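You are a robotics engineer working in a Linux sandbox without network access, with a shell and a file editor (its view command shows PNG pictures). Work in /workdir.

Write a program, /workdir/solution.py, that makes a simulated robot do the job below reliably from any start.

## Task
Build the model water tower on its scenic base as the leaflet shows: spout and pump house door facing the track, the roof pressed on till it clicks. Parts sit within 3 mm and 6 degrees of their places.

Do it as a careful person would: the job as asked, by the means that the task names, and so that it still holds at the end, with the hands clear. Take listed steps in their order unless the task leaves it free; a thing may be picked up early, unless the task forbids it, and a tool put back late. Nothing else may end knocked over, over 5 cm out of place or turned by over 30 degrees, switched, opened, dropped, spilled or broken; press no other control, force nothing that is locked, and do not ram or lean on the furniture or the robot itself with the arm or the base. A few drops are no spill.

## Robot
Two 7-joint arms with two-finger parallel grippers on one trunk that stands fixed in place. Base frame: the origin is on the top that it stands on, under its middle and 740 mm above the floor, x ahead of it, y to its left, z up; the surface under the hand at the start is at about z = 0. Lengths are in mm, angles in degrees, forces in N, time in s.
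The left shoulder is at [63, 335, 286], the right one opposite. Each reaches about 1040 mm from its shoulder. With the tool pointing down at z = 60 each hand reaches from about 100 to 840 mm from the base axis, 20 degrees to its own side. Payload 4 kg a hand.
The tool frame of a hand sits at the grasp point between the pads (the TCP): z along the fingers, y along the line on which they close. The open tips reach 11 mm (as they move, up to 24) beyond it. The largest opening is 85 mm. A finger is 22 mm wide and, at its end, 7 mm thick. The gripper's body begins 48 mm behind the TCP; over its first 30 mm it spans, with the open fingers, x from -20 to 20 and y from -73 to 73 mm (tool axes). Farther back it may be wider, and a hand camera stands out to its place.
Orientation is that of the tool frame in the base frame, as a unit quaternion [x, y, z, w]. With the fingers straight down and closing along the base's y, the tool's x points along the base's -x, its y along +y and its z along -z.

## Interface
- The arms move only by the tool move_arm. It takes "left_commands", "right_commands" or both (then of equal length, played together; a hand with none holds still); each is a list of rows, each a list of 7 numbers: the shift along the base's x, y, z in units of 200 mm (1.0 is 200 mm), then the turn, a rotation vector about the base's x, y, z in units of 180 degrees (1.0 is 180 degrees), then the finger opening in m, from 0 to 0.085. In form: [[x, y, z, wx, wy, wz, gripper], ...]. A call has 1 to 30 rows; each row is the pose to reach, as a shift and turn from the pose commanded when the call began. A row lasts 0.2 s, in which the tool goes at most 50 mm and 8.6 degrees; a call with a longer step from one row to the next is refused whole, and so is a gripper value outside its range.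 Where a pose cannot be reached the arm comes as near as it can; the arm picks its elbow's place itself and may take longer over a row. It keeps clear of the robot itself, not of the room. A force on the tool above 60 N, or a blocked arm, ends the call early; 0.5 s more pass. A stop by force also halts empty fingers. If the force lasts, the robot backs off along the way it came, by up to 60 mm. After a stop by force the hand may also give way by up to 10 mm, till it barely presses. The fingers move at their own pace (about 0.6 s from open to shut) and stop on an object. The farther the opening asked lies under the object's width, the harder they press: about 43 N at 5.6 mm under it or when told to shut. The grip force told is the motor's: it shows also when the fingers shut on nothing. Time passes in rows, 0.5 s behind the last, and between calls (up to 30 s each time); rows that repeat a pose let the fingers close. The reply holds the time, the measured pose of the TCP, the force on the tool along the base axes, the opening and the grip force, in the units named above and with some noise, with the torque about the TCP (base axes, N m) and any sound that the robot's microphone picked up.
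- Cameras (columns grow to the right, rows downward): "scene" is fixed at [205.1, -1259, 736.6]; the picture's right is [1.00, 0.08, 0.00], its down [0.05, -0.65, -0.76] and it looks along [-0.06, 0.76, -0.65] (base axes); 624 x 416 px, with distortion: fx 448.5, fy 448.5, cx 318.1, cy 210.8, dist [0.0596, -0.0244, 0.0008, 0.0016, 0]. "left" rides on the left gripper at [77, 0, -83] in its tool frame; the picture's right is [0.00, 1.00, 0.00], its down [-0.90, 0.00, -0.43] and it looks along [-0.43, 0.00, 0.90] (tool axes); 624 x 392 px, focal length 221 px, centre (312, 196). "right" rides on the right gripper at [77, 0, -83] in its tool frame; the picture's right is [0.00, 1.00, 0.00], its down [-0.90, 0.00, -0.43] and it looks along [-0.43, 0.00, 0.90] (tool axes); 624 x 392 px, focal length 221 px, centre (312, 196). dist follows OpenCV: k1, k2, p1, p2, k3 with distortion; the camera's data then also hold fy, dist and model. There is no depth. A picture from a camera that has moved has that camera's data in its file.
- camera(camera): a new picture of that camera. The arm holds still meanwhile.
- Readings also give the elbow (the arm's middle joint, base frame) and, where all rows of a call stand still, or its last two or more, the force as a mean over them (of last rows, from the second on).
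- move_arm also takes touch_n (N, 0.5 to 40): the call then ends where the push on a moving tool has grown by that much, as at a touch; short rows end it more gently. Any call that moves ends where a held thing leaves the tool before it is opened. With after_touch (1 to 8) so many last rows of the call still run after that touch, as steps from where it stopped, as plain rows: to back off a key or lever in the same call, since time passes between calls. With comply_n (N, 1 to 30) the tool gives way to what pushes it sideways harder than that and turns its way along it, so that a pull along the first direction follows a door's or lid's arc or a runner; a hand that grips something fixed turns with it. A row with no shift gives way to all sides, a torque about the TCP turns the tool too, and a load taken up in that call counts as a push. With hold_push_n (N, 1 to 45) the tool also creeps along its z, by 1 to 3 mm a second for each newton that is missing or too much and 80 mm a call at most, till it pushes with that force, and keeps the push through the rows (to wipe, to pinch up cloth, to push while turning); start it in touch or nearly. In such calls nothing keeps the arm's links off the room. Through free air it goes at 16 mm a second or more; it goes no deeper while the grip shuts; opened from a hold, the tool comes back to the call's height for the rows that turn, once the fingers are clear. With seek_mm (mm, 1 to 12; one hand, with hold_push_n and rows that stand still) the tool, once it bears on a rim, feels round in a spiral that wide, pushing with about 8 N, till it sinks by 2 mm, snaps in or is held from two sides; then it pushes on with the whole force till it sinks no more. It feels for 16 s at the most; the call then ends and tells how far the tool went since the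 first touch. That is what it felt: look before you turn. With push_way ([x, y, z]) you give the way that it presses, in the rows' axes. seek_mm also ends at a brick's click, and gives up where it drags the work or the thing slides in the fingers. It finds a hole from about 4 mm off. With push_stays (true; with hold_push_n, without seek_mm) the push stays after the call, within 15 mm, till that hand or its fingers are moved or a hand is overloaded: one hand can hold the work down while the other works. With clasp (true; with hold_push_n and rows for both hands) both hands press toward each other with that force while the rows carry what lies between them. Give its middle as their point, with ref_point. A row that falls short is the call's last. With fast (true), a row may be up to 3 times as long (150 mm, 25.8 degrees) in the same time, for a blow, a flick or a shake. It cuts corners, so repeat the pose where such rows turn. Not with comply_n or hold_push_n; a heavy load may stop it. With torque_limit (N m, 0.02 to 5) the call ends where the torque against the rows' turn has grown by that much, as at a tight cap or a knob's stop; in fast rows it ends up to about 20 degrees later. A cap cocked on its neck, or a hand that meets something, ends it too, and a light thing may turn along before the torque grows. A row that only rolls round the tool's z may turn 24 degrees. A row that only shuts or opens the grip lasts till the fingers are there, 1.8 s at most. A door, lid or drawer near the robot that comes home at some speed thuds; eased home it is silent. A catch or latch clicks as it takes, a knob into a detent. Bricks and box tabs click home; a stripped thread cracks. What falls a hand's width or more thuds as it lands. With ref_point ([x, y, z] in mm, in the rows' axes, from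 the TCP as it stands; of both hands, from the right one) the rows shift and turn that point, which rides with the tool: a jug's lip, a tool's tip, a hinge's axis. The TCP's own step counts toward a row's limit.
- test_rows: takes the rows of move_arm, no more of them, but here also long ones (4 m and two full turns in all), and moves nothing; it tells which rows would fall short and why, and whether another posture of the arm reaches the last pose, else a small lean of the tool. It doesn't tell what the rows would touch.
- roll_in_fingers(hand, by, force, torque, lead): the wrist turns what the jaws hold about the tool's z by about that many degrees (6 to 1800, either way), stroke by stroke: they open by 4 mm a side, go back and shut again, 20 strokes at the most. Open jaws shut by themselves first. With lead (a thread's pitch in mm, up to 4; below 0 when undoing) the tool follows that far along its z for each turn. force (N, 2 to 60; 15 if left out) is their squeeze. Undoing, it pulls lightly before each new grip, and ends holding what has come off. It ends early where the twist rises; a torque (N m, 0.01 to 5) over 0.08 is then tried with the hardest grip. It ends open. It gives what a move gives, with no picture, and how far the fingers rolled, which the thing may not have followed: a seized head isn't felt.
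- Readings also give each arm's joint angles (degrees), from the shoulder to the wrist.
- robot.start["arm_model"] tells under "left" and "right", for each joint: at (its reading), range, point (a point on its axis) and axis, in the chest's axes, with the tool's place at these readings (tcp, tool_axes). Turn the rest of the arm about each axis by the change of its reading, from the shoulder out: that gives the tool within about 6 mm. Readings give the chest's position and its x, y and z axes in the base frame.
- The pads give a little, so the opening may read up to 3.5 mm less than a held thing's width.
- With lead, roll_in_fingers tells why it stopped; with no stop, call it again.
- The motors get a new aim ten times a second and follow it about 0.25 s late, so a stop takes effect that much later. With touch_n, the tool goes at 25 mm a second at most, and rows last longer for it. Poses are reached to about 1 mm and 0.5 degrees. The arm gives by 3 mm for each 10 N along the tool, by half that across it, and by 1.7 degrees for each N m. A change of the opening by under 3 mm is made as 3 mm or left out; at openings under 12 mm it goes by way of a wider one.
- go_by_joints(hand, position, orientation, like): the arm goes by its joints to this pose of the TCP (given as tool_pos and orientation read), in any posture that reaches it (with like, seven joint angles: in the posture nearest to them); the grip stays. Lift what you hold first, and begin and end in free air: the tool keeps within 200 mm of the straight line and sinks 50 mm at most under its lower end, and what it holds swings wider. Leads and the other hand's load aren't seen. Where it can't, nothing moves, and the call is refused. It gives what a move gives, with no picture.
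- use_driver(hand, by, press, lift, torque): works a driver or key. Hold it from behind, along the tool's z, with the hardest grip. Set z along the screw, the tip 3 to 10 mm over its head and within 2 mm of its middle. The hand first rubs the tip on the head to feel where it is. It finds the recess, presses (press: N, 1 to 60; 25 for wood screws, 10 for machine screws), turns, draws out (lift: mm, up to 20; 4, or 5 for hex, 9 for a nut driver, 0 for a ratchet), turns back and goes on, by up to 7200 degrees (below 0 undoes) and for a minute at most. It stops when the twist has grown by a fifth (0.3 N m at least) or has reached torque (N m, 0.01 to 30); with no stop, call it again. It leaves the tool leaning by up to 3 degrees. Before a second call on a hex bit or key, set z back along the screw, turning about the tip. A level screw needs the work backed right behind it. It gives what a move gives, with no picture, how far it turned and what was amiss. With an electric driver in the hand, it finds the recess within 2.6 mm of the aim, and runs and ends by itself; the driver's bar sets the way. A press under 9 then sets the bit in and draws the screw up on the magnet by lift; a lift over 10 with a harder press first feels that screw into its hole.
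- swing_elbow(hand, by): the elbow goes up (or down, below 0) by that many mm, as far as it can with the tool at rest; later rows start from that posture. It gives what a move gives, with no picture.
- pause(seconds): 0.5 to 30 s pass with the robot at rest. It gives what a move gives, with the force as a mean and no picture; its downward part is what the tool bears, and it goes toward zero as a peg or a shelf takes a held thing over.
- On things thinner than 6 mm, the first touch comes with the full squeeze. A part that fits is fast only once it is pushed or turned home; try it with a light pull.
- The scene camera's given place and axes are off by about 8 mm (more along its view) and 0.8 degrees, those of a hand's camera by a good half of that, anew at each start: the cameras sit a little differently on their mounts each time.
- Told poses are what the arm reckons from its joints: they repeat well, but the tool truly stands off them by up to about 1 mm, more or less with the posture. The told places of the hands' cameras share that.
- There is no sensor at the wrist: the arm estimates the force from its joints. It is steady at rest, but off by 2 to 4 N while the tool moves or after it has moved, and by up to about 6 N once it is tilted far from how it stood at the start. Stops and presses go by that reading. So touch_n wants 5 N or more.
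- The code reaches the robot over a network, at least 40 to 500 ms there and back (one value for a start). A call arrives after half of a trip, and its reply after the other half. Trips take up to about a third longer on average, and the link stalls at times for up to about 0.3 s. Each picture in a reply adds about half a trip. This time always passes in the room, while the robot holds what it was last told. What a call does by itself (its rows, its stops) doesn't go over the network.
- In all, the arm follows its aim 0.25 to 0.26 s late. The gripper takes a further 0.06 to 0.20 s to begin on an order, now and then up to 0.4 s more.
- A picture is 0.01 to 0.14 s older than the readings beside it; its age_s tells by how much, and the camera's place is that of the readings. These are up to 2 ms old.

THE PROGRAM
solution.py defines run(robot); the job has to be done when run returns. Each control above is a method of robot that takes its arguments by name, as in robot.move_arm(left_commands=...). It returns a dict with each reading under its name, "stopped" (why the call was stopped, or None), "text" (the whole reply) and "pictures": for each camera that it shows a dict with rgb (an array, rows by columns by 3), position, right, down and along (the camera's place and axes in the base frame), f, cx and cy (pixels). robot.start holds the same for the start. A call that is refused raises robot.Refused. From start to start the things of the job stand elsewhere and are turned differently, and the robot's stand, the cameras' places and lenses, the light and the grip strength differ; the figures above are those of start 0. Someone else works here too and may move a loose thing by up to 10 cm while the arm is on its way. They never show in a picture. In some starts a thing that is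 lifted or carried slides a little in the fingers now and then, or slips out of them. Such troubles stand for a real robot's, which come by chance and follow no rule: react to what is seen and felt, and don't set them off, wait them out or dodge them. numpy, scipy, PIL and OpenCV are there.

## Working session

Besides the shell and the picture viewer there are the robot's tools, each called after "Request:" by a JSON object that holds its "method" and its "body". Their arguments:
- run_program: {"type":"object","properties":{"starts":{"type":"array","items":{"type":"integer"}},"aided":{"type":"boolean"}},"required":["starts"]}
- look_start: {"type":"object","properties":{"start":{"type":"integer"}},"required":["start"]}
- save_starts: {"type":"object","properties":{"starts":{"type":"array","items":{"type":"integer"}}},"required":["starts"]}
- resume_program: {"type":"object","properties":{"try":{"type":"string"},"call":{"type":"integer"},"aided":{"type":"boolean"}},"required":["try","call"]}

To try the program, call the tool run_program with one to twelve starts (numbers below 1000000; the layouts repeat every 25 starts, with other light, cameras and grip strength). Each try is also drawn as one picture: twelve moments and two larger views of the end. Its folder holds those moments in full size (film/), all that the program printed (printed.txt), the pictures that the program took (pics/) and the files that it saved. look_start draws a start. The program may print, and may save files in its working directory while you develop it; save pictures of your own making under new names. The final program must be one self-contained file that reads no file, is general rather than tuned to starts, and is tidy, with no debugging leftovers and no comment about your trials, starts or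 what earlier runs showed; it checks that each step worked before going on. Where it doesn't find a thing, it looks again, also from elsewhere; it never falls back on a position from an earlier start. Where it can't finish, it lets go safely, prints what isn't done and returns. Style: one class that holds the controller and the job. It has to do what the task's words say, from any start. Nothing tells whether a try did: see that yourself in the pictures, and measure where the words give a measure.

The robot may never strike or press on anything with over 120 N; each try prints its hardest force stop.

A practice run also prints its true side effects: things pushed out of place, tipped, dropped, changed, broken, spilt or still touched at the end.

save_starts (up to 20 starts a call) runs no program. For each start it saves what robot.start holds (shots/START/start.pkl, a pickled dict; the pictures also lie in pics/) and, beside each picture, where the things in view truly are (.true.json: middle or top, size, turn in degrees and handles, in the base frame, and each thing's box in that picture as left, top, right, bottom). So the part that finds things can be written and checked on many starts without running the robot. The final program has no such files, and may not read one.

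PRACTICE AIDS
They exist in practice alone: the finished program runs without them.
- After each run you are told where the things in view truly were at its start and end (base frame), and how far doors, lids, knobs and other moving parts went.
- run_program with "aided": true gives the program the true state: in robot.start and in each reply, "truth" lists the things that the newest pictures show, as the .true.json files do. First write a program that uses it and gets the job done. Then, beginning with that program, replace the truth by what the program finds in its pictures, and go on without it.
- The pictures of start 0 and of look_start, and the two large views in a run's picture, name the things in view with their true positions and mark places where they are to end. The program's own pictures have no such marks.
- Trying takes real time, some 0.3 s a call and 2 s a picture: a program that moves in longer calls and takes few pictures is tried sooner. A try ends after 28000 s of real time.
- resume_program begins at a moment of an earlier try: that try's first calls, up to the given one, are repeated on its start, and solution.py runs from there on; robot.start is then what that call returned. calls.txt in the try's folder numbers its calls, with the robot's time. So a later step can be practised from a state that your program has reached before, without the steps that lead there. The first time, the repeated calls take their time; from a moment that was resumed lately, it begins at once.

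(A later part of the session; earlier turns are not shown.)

Request:
{"method": "run_program", "body": {"starts": [94,52,48,50,45,86,46,57,35,37,39,40], "aided": true}}

```text
start 94: the program ran to its end; ended at 988 s after 433 calls; force stops 0; side effects: none; picture: runs/026_start94/film.png
truly, at the start (base frame, mm): scenic base middle [316.0, 333.0, 11.0], turned 124.0 degrees; timber bent middle [399.0, 503.0, 34.0], turned -149.0 degrees; timber bent middle [488.0, 407.0, 34.0], turned -106.0 degrees; pipe housing middle [478.0, 498.0, 31.0], turned -122.0 degrees; tower ladder middle [140.0, 256.0, 59.0], turned -110.0 degrees; pump house middle [227.0, 452.0, 26.0], turned 179.0 degrees; tank platform middle [225.0, 582.0, 8.0], turned -173.0 degrees; water tank middle [40.0, 173.0, 25.0], turned 44.0 degrees; water spout middle [286.0, 519.0, 25.0], turned 122.0 degrees; tank roof middle [120.0, 112.0, 16.0], turned -166.0 degrees; thumb nut middle [468.0, 624.0, 7.0], turned 45.0 degrees; white spacer middle [501.0, 660.0, 19.0], turned -135.0 degrees; track curve middle [611.0, 537.0, 20.0], turned -135.0 degrees; white spacer middle [535.0, 694.0, 19.0], turned -135.0 degrees; water tower leaflet middle [517.0, 167.0, 133.0], turned -123.0 degrees; track curve middle [656.0, 582.0, 20.0], turned -135.0 degrees
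truly, at the end (base frame, mm): scenic base middle [316.0, 333.0, 11.0], turned 124.0 degrees; timber bent middle [300.0, 324.0, 48.0], turned 124.0 degrees; timber bent middle [326.0, 286.0, 48.0], turned -56.0 degrees; pipe housing middle [313.0, 305.0, 45.0], turned 124.0 degrees; tower ladder middle [341.0, 264.0, 73.0], turned -55.0 degrees; pump house middle [265.0, 369.0, 40.0], turned 124.0 degrees; tank platform middle [322.0, 312.0, 83.0], turned 124.0 degrees; water tank middle [314.0, 306.0, 109.0], turned -149.0 degrees; water spout middle [353.0, 332.0, 109.0], turned 124.0 degrees; tank roof middle [314.0, 306.0, 144.0], turned -144.0 degrees
The water tower is built.

start 52: the program ran to its end; ended at 1412 s after 655 calls; force stops 0; side effects: none; picture: runs/026_start52/film.png
truly, at the start (base frame, mm): scenic base middle [199.0, -520.0, 11.0], turned -9.0 degrees; timber bent middle [294.0, -369.0, 34.0], turned -123.0 degrees; timber bent middle [196.0, -421.0, 34.0], turned -88.0 degrees; pipe housing middle [371.0, -414.0, 31.0], turned 76.0 degrees; tower ladder middle [286.0, -623.0, 59.0], turned -91.0 degrees; pump house middle [37.0, -671.0, 26.0], turned 148.0 degrees; tank platform middle [192.0, -298.0, 8.0], turned -90.0 degrees; water tank middle [330.0, -723.0, 25.0], turned 23.0 degrees; water spout middle [334.0, -539.0, 25.0], turned -61.0 degrees; tank roof middle [215.0, -860.0, 16.0], turned 124.0 degrees; water tower leaflet middle [534.0, -578.0, 133.0], turned -99.0 degrees; track curve middle [352.0, -61.0, 20.0], turned -90.0 degrees; track curve middle [352.0, -125.0, 20.0], turned -90.0 degrees; track curve middle [352.0, -189.0, 20.0], turned -90.0 degrees; helix leaflet middle [619.0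, 165.0, 133.0], turned -90.0 degrees; white spacer middle [187.0, -83.0, 19.0], turned -90.0 degrees
truly, at the end (base frame, mm): scenic base middle [199.0, -520.0, 11.0], turned -9.0 degrees; timber bent middle [157.0, -496.0, 48.0], turned 171.0 degrees; timber bent middle [203.0, -503.0, 48.0], turned -9.0 degrees; pipe housing middle [180.0, -499.0, 45.0], turned 81.0 degrees; tower ladder middle [131.0, -492.0, 73.0], turned -9.0 degrees; pump house middle [259.0, -507.0, 40.0], turned -9.0 degrees; tank platform middle [179.0, -510.0, 83.0], turned -9.0 degrees; water tank middle [181.0, -500.0, 109.0], turned -38.0 degrees; water spout middle [173.0, -546.0, 109.0], turned -9.0 degrees; tank roof middle [181.0, -500.0, 144.0], turned -136.0 degrees
Setback: the platform slipped out of the fingers.
Setback: the platform is no longer where it was.
Setback: the ladder slipped out of the fingers.
Setback: the ladder had fallen and has been set down anew.
The water tower is built.

start 48: the program ran to its end; ended at 779 s after 423 calls; force stops 0; side effects: none; picture: runs/026_start48/film.png
truly, at the start (base frame, mm): scenic base middle [278.0, 385.0, 11.0], turned -133.0 degrees; timber bent middle [412.0, 334.0, 34.0], turned -131.0 degrees; timber bent middle [509.0, 444.0, 34.0], turned -173.0 degrees; pipe housing middle [412.0, 436.0, 31.0], turned 115.0 degrees; tower ladder middle [213.0, 233.0, 59.0], turned -145.0 degrees; pump house middle [382.0, 239.0, 26.0], turned -90.0 degrees; tank platform middle [214.0, 520.0, 8.0], turned -42.0 degrees; water tank middle [95.0, 488.0, 25.0], turned 39.0 degrees; water spout middle [68.0, 199.0, 25.0], turned -155.0 degrees; tank roof middle [298.0, 176.0, 16.0], turned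 67.0 degrees; water tower leaflet middle [517.0, 140.0, 133.0], turned -141.0 degrees; thumb nut middle [468.0, 624.0, 7.0], turned 45.0 degrees; track curve middle [611.0, 537.0, 20.0], turned -135.0 degrees; white spacer middle [501.0, 660.0, 19.0], turned -135.0 degrees; white spacer middle [535.0, 694.0, 19.0], turned -135.0 degrees; track curve middle [656.0, 582.0, 20.0], turned -135.0 degrees
truly, at the end (base frame, mm): scenic base middle [278.0, 385.0, 11.0], turned -133.0 degrees; timber bent middle [291.0, 372.0, 48.0], turned -133.0 degrees; timber bent middle [322.0, 406.0, 48.0], turned -133.0 degrees; pipe housing middle [306.0, 389.0, 45.0], turned 47.0 degrees; tower ladder middle [341.0, 425.0, 73.0], turned -132.0 degrees; tank platform middle [298.0, 397.0, 83.0], turned -133.0 degrees; water tank middle [307.0, 389.0, 109.0], turned -84.0 degrees; water spout middle [272.0, 421.0, 109.0], turned -133.0 degrees; tank roof middle [307.0, 389.0, 144.0], turned -77.0 degrees
The water tower is built.

start 50: the program ran to its end; ended at 825 s after 447 calls; force stops 0; side effects: none; picture: runs/026_start50/film.png
truly, at the start (base frame, mm): scenic base middle [232.0, -560.0, 11.0], turned 8.0 degrees; timber bent middle [319.0, -352.0, 34.0], turned -87.0 degrees; timber bent middle [236.0, -294.0, 34.0], turned -84.0 degrees; pipe housing middle [276.0, -438.0, 31.0], turned -177.0 degrees; tower ladder middle [94.0, -635.0, 59.0], turned -79.0 degrees; pump house middle [462.0, -754.0, 26.0], turned -167.0 degrees; tank platform middle [189.0, -379.0, 8.0], turned -64.0 degrees; water tank middle [309.0, -690.0, 25.0], turned 172.0 degrees; water spout middle [82.0, -595.0, 25.0], turned -166.0 degrees; tank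 roof middle [216.0, -814.0, 16.0], turned 55.0 degrees; track curve middle [352.0, -61.0, 20.0], turned -90.0 degrees; track curve middle [352.0, -125.0, 20.0], turned -90.0 degrees; water tower leaflet middle [519.0, -478.0, 133.0], turned -75.0 degrees; track curve middle [352.0, -189.0, 20.0], turned -90.0 degrees; white spacer middle [187.0, -35.0, 19.0], turned -90.0 degrees; white spacer middle [187.0, -83.0, 19.0], turned -90.0 degrees
truly, at the end (base frame, mm): scenic base middle [232.0, -561.0, 11.0], turned 8.0 degrees; timber bent middle [185.0, -550.0, 48.0], turned 8.0 degrees; timber bent middle [231.0, -544.0, 48.0], turned -172.0 degrees; pipe housing middle [208.0, -547.0, 45.0], turned -82.0 degrees; tower ladder middle [159.0, -553.0, 73.0], turned -172.0 degrees; pump house middle [287.0, -532.0, 40.0], turned 8.0 degrees; tank platform middle [210.0, -557.0, 83.0], turned 8.0 degrees; water tank middle [208.0, -547.0, 109.0], turned -106.0 degrees; water spout middle [215.0, -593.0, 109.0], turned 8.0 degrees; tank roof middle [208.0, -547.0, 144.0], turned 76.0 degrees
The water tower is built.

start 45: the program ran to its end; ended at 712 s after 395 calls; force stops 0; side effects: none; picture: runs/026_start45/film.png
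truly, at the start (base frame, mm): scenic base middle [319.0, 402.0, 11.0], turned 46.0 degrees; timber bent middle [425.0, 527.0, 34.0], turned -154.0 degrees; timber bent middle [509.0, 518.0, 34.0], turned -115.0 degrees; pipe housing middle [254.0, 579.0, 31.0], turned 71.0 degrees; tower ladder middle [129.0, 253.0, 59.0], turned -165.0 degrees; pump house middle [92.0, 434.0, 26.0], turned 90.0 degrees; tank platform middle [181.0, 476.0, 8.0], turned -59.0 degrees; water tank middle [360.0, 588.0, 25.0], turned -170.0 degrees; water spout middle [487.0, 380.0, 25.0], turned 11.0 degrees; tank roof middle [287.0, 185.0, 16.0], turned 169.0 degrees; water tower leaflet middle [500.0, 159.0, 133.0], turned -130.0 degrees; white spacer middle [501.0, 660.0, 19.0], turned -135.0 degrees; thumb nut middle [467.0, 624.0, 7.0], turned 45.0 degrees; white spacer middle [535.0, 694.0, 19.0], turned -135.0 degrees; white spacer middle [569.0, 728.0, 19.0], turned -135.0 degrees; white spacer middle [602.0, 762.0, 19.0], turned -135.0 degrees
truly, at the end (base frame, mm): scenic base middle [319.0, 402.0, 11.0], turned 46.0 degrees; timber bent middle [307.0, 416.0, 48.0], turned 46.0 degrees; timber bent middle [275.0, 382.0, 48.0], turned -134.0 degrees; pipe housing middle [291.0, 399.0, 45.0], turned 137.0 degrees; tower ladder middle [257.0, 362.0, 73.0], turned -134.0 degrees; pump house middle [344.0, 459.0, 40.0], turned 46.0 degrees; tank platform middle [299.0, 391.0, 83.0], turned 46.0 degrees; water tank middle [291.0, 399.0, 109.0], turned -46.0 degrees; water spout middle [325.0, 367.0, 109.0], turned 47.0 degrees; tank roof middle [291.0, 399.0, 144.0], turned -41.0 degrees
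The water tower is built.

start 86: the program ran to its end; ended at 725 s after 403 calls; force stops 0; side effects: none; picture: runs/026_start86/film.png
truly, at the start (base frame, mm): scenic base middle [242.0, -500.0, 11.0], turned -90.0 degrees; timber bent middle [262.0, -355.0, 34.0], turned -87.0 degrees; timber bent middle [176.0, -369.0, 34.0], turned -84.0 degrees; pipe housing middle [124.0, -441.0, 31.0], turned -5.0 degrees; tower ladder middle [307.0, -624.0, 59.0], turned -92.0 degrees; pump house middle [75.0, -537.0, 26.0], turned -94.0 degrees; tank platform middle [351.0, -483.0, 8.0], turned 4.0 degrees; water tank middle [111.0, -626.0, 25.0], turned 28.0 degrees; water spout middle [272.0, -719.0, 25.0], turned -129.0 degrees; tank roof middle [375.0, -608.0, 16.0], turned 71.0 degrees; helix leaflet middle [619.0, 165.0, 133.0], turned -90.0 degrees; track curve middle [352.0, -61.0, 20.0], turned -90.0 degrees; track curve middle [352.0, -125.0, 20.0], turned -90.0 degrees; track curve middle [352.0, -189.0, 20.0], turned -90.0 degrees
truly, at the end (base frame, mm): scenic base middle [242.0, -500.0, 11.0], turned -90.0 degrees; timber bent middle [260.0, -455.0, 48.0], turned -90.0 degrees; timber bent middle [260.0, -501.0, 48.0], turned -90.0 degrees; pipe housing middle [260.0, -478.0, 45.0], turned -1.0 degrees; tower ladder middle [260.0, -428.0, 73.0], turned 89.0 degrees; pump house middle [264.0, -558.0, 40.0], turned -90.0 degrees; tank platform middle [248.0, -478.0, 83.0], turned -90.0 degrees; water tank middle [260.0, -478.0, 109.0], turned 96.0 degrees; water spout middle [212.0, -478.0, 109.0], turned -90.0 degrees; tank roof middle [260.0, -478.0, 144.0], turned -168.0 degrees
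The water tower is built.

start 46: the program ran to its end; ended at 940 s after 469 calls; force stops 0; side effects: none; picture: runs/026_start46/film.png
truly, at the start (base frame, mm): scenic base middle [247.0, 431.0, 11.0], turned -60.0 degrees; timber bent middle [477.0, 429.0, 34.0], turned -154.0 degrees; timber bent middle [533.0, 439.0, 34.0], turned -107.0 degrees; pipe housing middle [288.0, 654.0, 31.0], turned 95.0 degrees; tower ladder middle [216.0, 282.0, 59.0], turned -162.0 degrees; pump house middle [317.0, 238.0, 26.0], turned -85.0 degrees; tank platform middle [395.0, 524.0, 8.0], turned -166.0 degrees; water tank middle [237.0, 179.0, 25.0], turned -43.0 degrees; water spout middle [195.0, 243.0, 25.0], turned 30.0 degrees; tank roof middle [422.0, 373.0, 16.0], turned 75.0 degrees; white spacer middle [501.0, 660.0, 19.0], turned -135.0 degrees; thumb nut middle [468.0, 624.0, 7.0], turned 45.0 degrees; white spacer middle [535.0, 694.0, 19.0], turned -135.0 degrees; water tower leaflet middle [528.0, 151.0, 133.0], turned -139.0 degrees; white spacer middle [569.0, 728.0, 19.0], turned -135.0 degrees; track curve middle [611.0, 537.0, 20.0], turned -135.0 degrees
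truly, at the end (base frame, mm): scenic base middle [247.0, 431.0, 11.0], turned -60.0 degrees; timber bent middle [240.0, 479.0, 48.0], turned -60.0 degrees; timber bent middle [264.0, 439.0, 48.0], turned -60.0 degrees; pipe housing middle [252.0, 458.0, 45.0], turned -150.0 degrees; tower ladder middle [226.0, 502.0, 73.0], turned -59.0 degrees; tank platform middle [243.0, 454.0, 83.0], turned -59.0 degrees; water tank middle [252.0, 459.0, 109.0], turned 77.0 degrees; water spout middle [211.0, 435.0, 109.0], turned -60.0 degrees; tank roof middle [252.0, 459.0, 144.0], turned -12.0 degrees
Setback: the tank is no longer where it was.
The water tower is built.

start 57: the program ran to its end; ended at 852 s after 443 calls; force stops 0; side effects: none; picture: runs/026_start57/film.png
truly, at the start (base frame, mm): scenic base middle [316.0, 447.0, 11.0], turned 143.0 degrees; timber bent middle [413.0, 548.0, 34.0], turned -150.0 degrees; timber bent middle [383.0, 525.0, 34.0], turned -142.0 degrees; pipe housing middle [231.0, 601.0, 31.0], turned 74.0 degrees; tower ladder middle [174.0, 297.0, 59.0], turned -105.0 degrees; pump house middle [292.0, 288.0, 26.0], turned 162.0 degrees; tank platform middle [456.0, 342.0, 8.0], turned -76.0 degrees; water tank middle [213.0, 66.0, 25.0], turned -63.0 degrees; water spout middle [191.0, 514.0, 25.0], turned 103.0 degrees; tank roof middle [121.0, 227.0, 16.0], turned 98.0 degrees; thumb nut middle [468.0, 624.0, 7.0], turned 45.0 degrees; track curve middle [611.0, 537.0, 20.0], turned -135.0 degrees; white spacer middle [501.0, 660.0, 19.0], turned -135.0 degrees; white spacer middle [535.0, 694.0, 19.0], turned -135.0 degrees; track curve middle [656.0, 582.0, 20.0], turned -135.0 degrees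; water tower leaflet middle [542.0, 177.0, 133.0], turned -132.0 degrees
truly, at the end (base frame, mm): scenic base middle [316.0, 447.0, 11.0], turned 143.0 degrees; timber bent middle [305.0, 433.0, 48.0], turned 143.0 degrees; timber bent middle [342.0, 405.0, 48.0], turned 143.0 degrees; pipe housing middle [323.0, 419.0, 45.0], turned 53.0 degrees; tower ladder middle [363.0, 389.0, 73.0], turned -35.0 degrees; pump house middle [257.0, 464.0, 40.0], turned 143.0 degrees; tank platform middle [331.0, 428.0, 83.0], turned 144.0 degrees; water tank middle [324.0, 419.0, 109.0], turned -98.0 degrees; water spout middle [353.0, 457.0, 109.0], turned 143.0 degrees; tank roof middle [324.0, 419.0, 144.0], turned 77.0 degrees
Setback: the pump house is no longer where it was.
The water tower is built.

start 35: the program ran to its end; ended at 802 s after 425 calls; force stops 0; side effects: none; picture: runs/026_start35/film.png
truly, at the start (base frame, mm): scenic base middle [294.0, 564.0, 11.0], turned -154.0 degrees; timber bent middle [509.0, 370.0, 34.0], turned -141.0 degrees; timber bent middle [468.0, 521.0, 34.0], turned -120.0 degrees; pipe housing middle [452.0, 434.0, 31.0], turned -168.0 degrees; tower ladder middle [131.0, 298.0, 59.0], turned -169.0 degrees; pump house middle [152.0, 212.0, 26.0], turned -141.0 degrees; tank platform middle [330.0, 351.0, 8.0], turned 114.0 degrees; water tank middle [226.0, 284.0, 25.0], turned -69.0 degrees; water spout middle [199.0, 85.0, 25.0], turned 112.0 degrees; tank roof middle [57.0, 160.0, 16.0], turned 99.0 degrees; water tower leaflet middle [526.0, 158.0, 133.0], turned -138.0 degrees; thumb nut middle [467.0, 624.0, 7.0], turned 45.0 degrees; white spacer middle [501.0, 660.0, 19.0],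 turned -135.0 degrees; white spacer middle [535.0, 694.0, 19.0], turned -135.0 degrees; white spacer middle [569.0, 728.0, 19.0], turned -135.0 degrees; track curve middle [610.0, 537.0, 20.0], turned -135.0 degrees
truly, at the end (base frame, mm): scenic base middle [294.0, 564.0, 11.0], turned -154.0 degrees; timber bent middle [301.0, 547.0, 48.0], turned 26.0 degrees; timber bent middle [342.0, 567.0, 48.0], turned 26.0 degrees; pipe housing middle [322.0, 557.0, 45.0], turned -63.0 degrees; tower ladder middle [366.0, 580.0, 73.0], turned -155.0 degrees; pump house middle [251.0, 518.0, 40.0], turned -154.0 degrees; tank platform middle [317.0, 567.0, 83.0], turned -154.0 degrees; water tank middle [322.0, 557.0, 109.0], turned -115.0 degrees; water spout middle [301.0, 600.0, 109.0], turned -154.0 degrees; tank roof middle [322.0, 557.0, 144.0], turned 125.0 degrees
The water tower is built.

start 37: the program ran to its end; ended at 768 s after 406 calls; force stops 0; side effects: none; picture: runs/026_start37/film.png
truly, at the start (base frame, mm): scenic base middle [240.0, -510.0, 11.0], turned -90.0 degrees; timber bent middle [250.0, -369.0, 34.0], turned -113.0 degrees; timber bent middle [355.0, -417.0, 34.0], turned -61.0 degrees; pipe housing middle [125.0, -382.0, 31.0], turned 120.0 degrees; tower ladder middle [230.0, -632.0, 59.0], turned -67.0 degrees; pump house middle [87.0, -779.0, 26.0], turned 99.0 degrees; tank platform middle [70.0, -556.0, 8.0], turned 117.0 degrees; water tank middle [355.0, -598.0, 25.0], turned 96.0 degrees; water spout middle [344.0, -534.0, 25.0], turned 64.0 degrees; tank roof middle [92.0, -661.0, 16.0], turned -33.0 degrees; helix leaflet middle [619.0, 165.0, 133.0], turned -90.0 degrees; track curve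 middle [352.0, -61.0, 20.0], turned -90.0 degrees; track curve middle [352.0, -125.0, 20.0], turned -90.0 degrees; track curve middle [352.0, -189.0, 20.0], turned -90.0 degrees
truly, at the end (base frame, mm): scenic base middle [241.0, -510.0, 11.0], turned -90.0 degrees; timber bent middle [259.0, -511.0, 48.0], turned 90.0 degrees; timber bent middle [259.0, -465.0, 48.0], turned -90.0 degrees; pipe housing middle [259.0, -488.0, 45.0], turned 90.0 degrees; tower ladder middle [258.0, -438.0, 73.0], turned -90.0 degrees; pump house middle [263.0, -568.0, 40.0], turned -89.0 degrees; tank platform middle [248.0, -488.0, 83.0], turned -90.0 degrees; water tank middle [259.0, -487.0, 109.0], turned -33.0 degrees; water spout middle [211.0, -488.0, 109.0], turned -89.0 degrees; tank roof middle [259.0, -487.0, 144.0], turned -3.0 degrees
The water tower is built.

start 39: the program ran to its end; ended at 936 s after 455 calls; force stops 0; side effects: none; picture: runs/026_start39/film.png
truly, at the start (base frame, mm): scenic base middle [243.0, -57.0, 11.0], turned -83.0 degrees; timber bent middle [364.0, 13.0, 34.0], turned -51.0 degrees; timber bent middle [355.0, 78.0, 34.0], turned -97.0 degrees; tower ladder middle [226.0, -213.0, 59.0], turned -68.0 degrees; pump house middle [125.0, -183.0, 26.0], turned -36.0 degrees; tank platform middle [106.0, -48.0, 8.0], turned 13.0 degrees; water tank middle [368.0, -136.0, 25.0], turned 69.0 degrees; water spout middle [244.0, -345.0, 25.0], turned 60.0 degrees; tank roof middle [170.0, -305.0, 16.0], turned -59.0 degrees; water tower leaflet middle [531.0, -22.0, 133.0], turned -86.0 degrees
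truly, at the end (base frame, mm): scenic base middle [243.0, -57.0, 11.0], turned -83.0 degrees; timber bent middle [261.0, -56.0, 48.0], turned 97.0 degrees; timber bent middle [255.0, -10.0, 48.0], turned 97.0 degrees; pipe housing middle [258.0, -33.0, 45.0], turned -173.0 degrees; tower ladder middle [252.0, 17.0, 73.0], turned -81.0 degrees; pump house middle [272.0, -112.0, 40.0], turned -83.0 degrees; tank platform middle [247.0, -34.0, 83.0], turned -83.0 degrees; water tank middle [258.0, -33.0, 109.0], turned 60.0 degrees; water spout middle [211.0, -38.0, 109.0], turned -83.0 degrees; tank roof middle [258.0, -33.0, 144.0], turned -67.0 degrees
The water tower is built.

start 40: the program ran to its end; ended at 721 s after 394 calls; force stops 0; side effects: none; picture: runs/026_start40/film.png
truly, at the start (base frame, mm): scenic base middle [221.0, 448.0, 11.0], turned 119.0 degrees; timber bent middle [433.0, 532.0, 34.0], turned -148.0 degrees; timber bent middle [438.0, 582.0, 34.0], turned -127.0 degrees; pipe housing middle [470.0, 466.0, 31.0], turned -16.0 degrees; tower ladder middle [148.0, 301.0, 59.0], turned -112.0 degrees; pump house middle [91.0, 521.0, 26.0], turned 48.0 degrees; tank platform middle [420.0, 363.0, 8.0], turned 114.0 degrees; water tank middle [194.0, 261.0, 25.0], turned 41.0 degrees; water spout middle [313.0, 571.0, 25.0], turned 93.0 degrees; tank roof middle [185.0, 133.0, 16.0], turned 127.0 degrees; thumb nut middle [468.0, 624.0, 7.0], turned 45.0 degrees; white spacer middle [501.0, 660.0, 19.0], turned -135.0 degrees; white spacer middle [535.0, 694.0, 19.0], turned -135.0 degrees; white spacer middle [569.0, 728.0, 19.0], turned -135.0 degrees; track curve middle [611.0, 537.0, 20.0], turned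 -135.0 degrees; white spacer middle [603.0, 762.0, 19.0], turned -135.0 degrees
truly, at the end (base frame, mm): scenic base middle [221.0, 448.0, 11.0], turned 119.0 degrees; timber bent middle [204.0, 440.0, 48.0], turned 119.0 degrees; timber bent middle [226.0, 400.0, 48.0], turned 119.0 degrees; pipe housing middle [216.0, 420.0, 45.0], turned -151.0 degrees; tower ladder middle [240.0, 376.0, 73.0], turned -60.0 degrees; pump house middle [173.0, 488.0, 40.0], turned 119.0 degrees; tank platform middle [225.0, 426.0, 83.0], turned 119.0 degrees; water tank middle [215.0, 421.0, 109.0], turned 93.0 degrees; water spout middle [257.0, 444.0, 109.0], turned 119.0 degrees; tank roof middle [215.0, 421.0, 144.0], turned -135.0 degrees
The water tower is built.
```

```bash
cd /workdir && python3 tmp/rep.py 026 | cut -c1-130
```

```text
== 026_start35
   425 p122 end cpu 107 t 801.5 real 709
== 026_start37
   109 p42 fit_upright ladder 0.0 [472.7 -510.1 59.] up [0. -0. 1.] [242.7 121.9 -0. -0. 0. 58.4]
   286 p91 load roof 0.57 [0.1 -0.8 3.2 -0.9 -0.1 4.9] TILT 1 grip 12.7 30.4
   345 p106 load ladder 0.54 [-0.2 1.8 -2.8 0.2 -0.3 0.6] grip 15.2 16.2
   406 p122 end cpu 93 t 768.3 real 661
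== 026_start39
   176 p56 home bent False [-0.1 0.5 3.6 0. 0. 0.2] F [-1.9 0.9 2.4]
   190 p59 PLAN pipe housing left 18 cost 26 [-8.5 0. 71.7] slants [30, 30] to [258.5 -32.3 13.8]
   394 p111 home ladder False [0.8 0.6 5.8 0. 0.5 -0.1] F [0.9 1.7 1.9]
   455 p126 end cpu 101 t 935.7 real 748
== 026_start40
   394 p118 end cpu 82 t 720.5 real 617
== 026_start45
   395 p118 end cpu 81 t 711.6 real 600
== 026_start46
   258 p82 LOSE tank is no longer where it was [-59.4 16.1 -0. 0. -0. 1.4]
   274 p89 fit_lying tank 0.55 [295.4 162.7 25.] up [0. 0. 1.] [-0.6 -0.3 0. -0. -0. -4.8]
   416 p127 home ladder False [-0.1 0.9 5. -0.1 -0.3 -0.2] F [-0.6 1.2 1.5]
   469 p142 end cpu 109 t 940.2 real 759
== 026_start48
   423 p124 end cpu 84 t 778.7 real 657
== 026_start50
   138 p48 home bent False [0.1 -1. 5.5 -0. -0. -0.1] F [-1.8 -1.2 0.5]
   447 p129 end cpu 88 t 825.4 real 691
== 026_start52
   135 p48 home bent False [0.4 -0.5 5.3 -0.1 -0.2 -0.1] F [0.3 0. -1.5]
   141 p49 home bent False [0.3 -0.3 5. -0.1 -0.2 -0.] F [-0.5 -0.9 -1.2]
   145 p50 home bent False [-0.3 -0.3 4.9 -0.1 -0.2 0.] F [-0.6 -1.6 -1.7]
   251 p78 # move_arm stopped in row 4 (left hand): the held thing left the tool; the commanded pose is now the measured one  F [-
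   251 p78 LOSE platform slipped out of the fingers [-1.6 -1. 63.8 -0.2 -0.1 0.3]
   274 p85 fit_lying platform 0.41 [193. -298.8 7.5] up [0. 0. 1.] [-1. -0.7 0. -0. -0. 0.4]
   291 p91 LOSE platform is no longer where it was [26.1 44.6 0. 0. 0. 2.5]
   316 p98 fit_lying platform 0.41 [166.7 -343.6 7.5] up [-0. -0. 1.] [-0.3 -0.5 0. 0. 0. 0.4]
   327 p102 PLAN platform right 58 cost 32 [0. 10.9 23.9] slants [30, 30] to [236. -344. 0.]
   348 p106 load platform 0.67 [-0.2 -0.1 2.6 0.6 -1.5 -0.1] TILT 2 grip 58.0 19.0
   499 p141 # move_arm stopped in row 10 (right hand): the held thing left the tool; the commanded pose is now the measured one  F
   499 p141 LOSE ladder slipped out of the fingers [52.3 4.9 105.6 -86.8] TILT 87
   515 p148 fit_lying ladder 0.43 [133.2 -654.6 9.2] up [0. -1. -0.] [0.2 0.4 0.2 0.3] TILT 91
   523 p152 PLAN ladder right 3.6 cost 28 [-0. -22.2 106.6] slants [21, 70] to [236. -344. 0.]
   544 p156 LOSE ladder had fallen and has been set down anew [-1. 0. 0. 0. 0. -2.]
   563 p163 fit_lying ladder 0.43 [237.2 -343.5 59.] up [0. -0. 1.] [0.2 0.5 0. 0. 0. 2.4]
   592 p173 home ladder False [0.2 -1. 5.1 0.2 -0.1 -0.] F [-1.1 -2.2 0.2]
   655 p188 end cpu 329 t 1412.3 real 1209
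== 026_start57
   348 p107 facing pump house 0.22 1
   372 p112 LOSE pump house is no longer where it was [15.2 89.1 -0. -0. -0. -0.2]
   389 p119 fit_lying pump house 0.4 [277.8 137.7 26.] up [0. -0. 1.] [0.8 -0.3 0. -0. -0. -1.1]
   443 p135 end cpu 137 t 852.4 real 784
== 026_start86
   111 p42 fit_upright ladder 0.0 [477.9 -531.1 59.] up [-0. -0. 1.] [170.9 92.9 -0. 0. -0. 73.8]
   205 p70 PLAN platform right 20 cost 39 [0. 0. 33.7] slants [0, 0] to [260. -478. 75.6]
   403 p122 end cpu 90 t 725.0 real 635
== 026_start94
   368 p106 PLAN pump house left 42 cost 39 [-0. -4.4 49.] slants [20, 20] to [172. 180. 0.]
   389 p110 PLAN pump house left 36 cost 31 [5.8 -0. 54.5] slants [50, 50] to [264.8 370.6 14.1]
   433 p122 end cpu 183 t 987.4 real 866
```

```bash
cd /workdir && grep -h -o "LOSE .* slipped.*" runs/02[0-6]_start*/log.txt | cut -c1-110; grep -l "slipped" runs/0*_start*/log.txt | tr '\n' ' '; echo; awk 'length>100 {print FILENAME": "FNR": "length}' dev/src/0*.py; which flake8 pyflakes pylint black 2>/dev/null; python3 --version
```

```text
LOSE pipe housing slipped out of the fingers [-9.2 10.6 63.6 -0.2 -0.4 9.3]
LOSE bent slipped out of the fingers [-41.7 -73.4 90.8 -84.7] TILT 91
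LOSE bent slipped out of the fingers [-73.5 -31.8 68.8 -86.6] TILT 90
LOSE pipe housing slipped out of the fingers [-52.3 -27.3 116.8 -85.2] TILT 90
LOSE platform slipped out of the fingers [-2.7 3.3 95.1 -4. -3.9 4.9]
LOSE tank slipped out of the fingers [0.1 1.3 79.5 4.8 -4. -5.4] TILT 2
LOSE roof slipped out of the fingers [-3.2 -0.2 28.6 -0.4 -4.9 7.4]
LOSE spout slipped out of the fingers [-22.2 89.9 115.9 -85.4] TILT 98
LOSE spout slipped out of the fingers [12.6 17.8 49.7 -0.4] TILT 97
LOSE spout slipped out of the fingers [27.9 38.2 71. 0.5] TILT 97
LOSE ladder slipped out of the fingers [-73.2 18.5 100. -94.9] TILT 99
LOSE ladder slipped out of the fingers [-20. 0.9 52.2 -0.3 -0.1 8.2]
LOSE pump house slipped out of the fingers [-2.4 -0.1 19.6 -0.2 0.3 -0.9]
LOSE pump house slipped out of the fingers [33.5 301.9 198.9 -148.4] TILT 157
LOSE pipe housing slipped out of the fingers [10.8 -5.1 78.8 -16.8] TILT 17
LOSE tank slipped out of the fingers [-30.2 19.6 78.8 -30.6] TILT 31
LOSE ladder slipped out of the fingers [-5.8 21.7 57.3 -0.4 -0.1 9.1]
LOSE pipe housing slipped out of the fingers [-5.9 -7. 64.9 0. -0.1 9.3]
LOSE ladder slipped out of the fingers [16.4 16.1 44.3 -0. -0.3 4.]
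LOSE pump house slipped out of the fingers [-9.1 -1.4 122.8 -132.7] TILT 133
LOSE ladder slipped out of the fingers [-0.9 22.6 109.4 -12.] TILT 12
LOSE tank slipped out of the fingers [15.9 -3.9 85.2 0.2 0.1 -6.5]
LOSE platform slipped out of the fingers [-1.6 -1. 63.8 -0.2 -0.1 0.3]
LOSE ladder slipped out of the fingers [52.3 4.9 105.6 -86.8] TILT 87
runs/014_start1/log.txt runs/017_start0/log.txt runs/017_start20/log.txt runs/017_start6/log.txt runs/019_start22/log.txt runs/021_start9/log.txt runs/022_start13/log.txt runs/024_start21/log.txt runs/024_start43/log.txt runs/024_start44/log.txt runs/024_start61/log.txt runs/025_start31/log.txt runs/026_start52/log.txt 
dev/src/01_geometry.py: 163: 101
dev/src/02_kit.py: 39: 104
dev/src/02_kit.py: 105: 104
dev/src/03_robot.py: 64: 101
dev/src/03_robot.py: 132: 101
dev/src/03_robot.py: 140: 101
dev/src/04_vision.py: 12: 108
dev/src/04_vision.py: 82: 102
dev/src/04_vision.py: 120: 102
dev/src/04_vision.py: 149: 106
dev/src/04_vision.py: 187: 113
dev/src/04_vision.py: 220: 102
dev/src/04_vision.py: 228: 104
dev/src/04_vision.py: 284: 104
dev/src/04_vision.py: 297: 106
dev/src/04_vision.py: 372: 102
dev/src/04_vision.py: 424: 101
dev/src/04_vision.py: 447: 101
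dev/src/04_vision.py: 473: 101
dev/src/05_moving.py: 45: 104
dev/src/05_moving.py: 94: 101
dev/src/05_moving.py: 154: 101
dev/src/05_moving.py: 177: 103
dev/src/05_moving.py: 250: 103
dev/src/06_looking.py: 11: 101
dev/src/06_looking.py: 18: 101
dev/src/06_looking.py: 162: 101
dev/src/07_planning.py: 16: 101
dev/src/07_planning.py: 39: 102
dev/src/07_planning.py: 49: 101
dev/src/07_planning.py: 59: 101
dev/src/07_planning.py: 76: 102
dev/src/07_planning.py: 81: 101
dev/src/08_handling.py: 67: 102
dev/src/08_handling.py: 95: 109
dev/src/08_handling.py: 107: 104
Python 3.13.15
```

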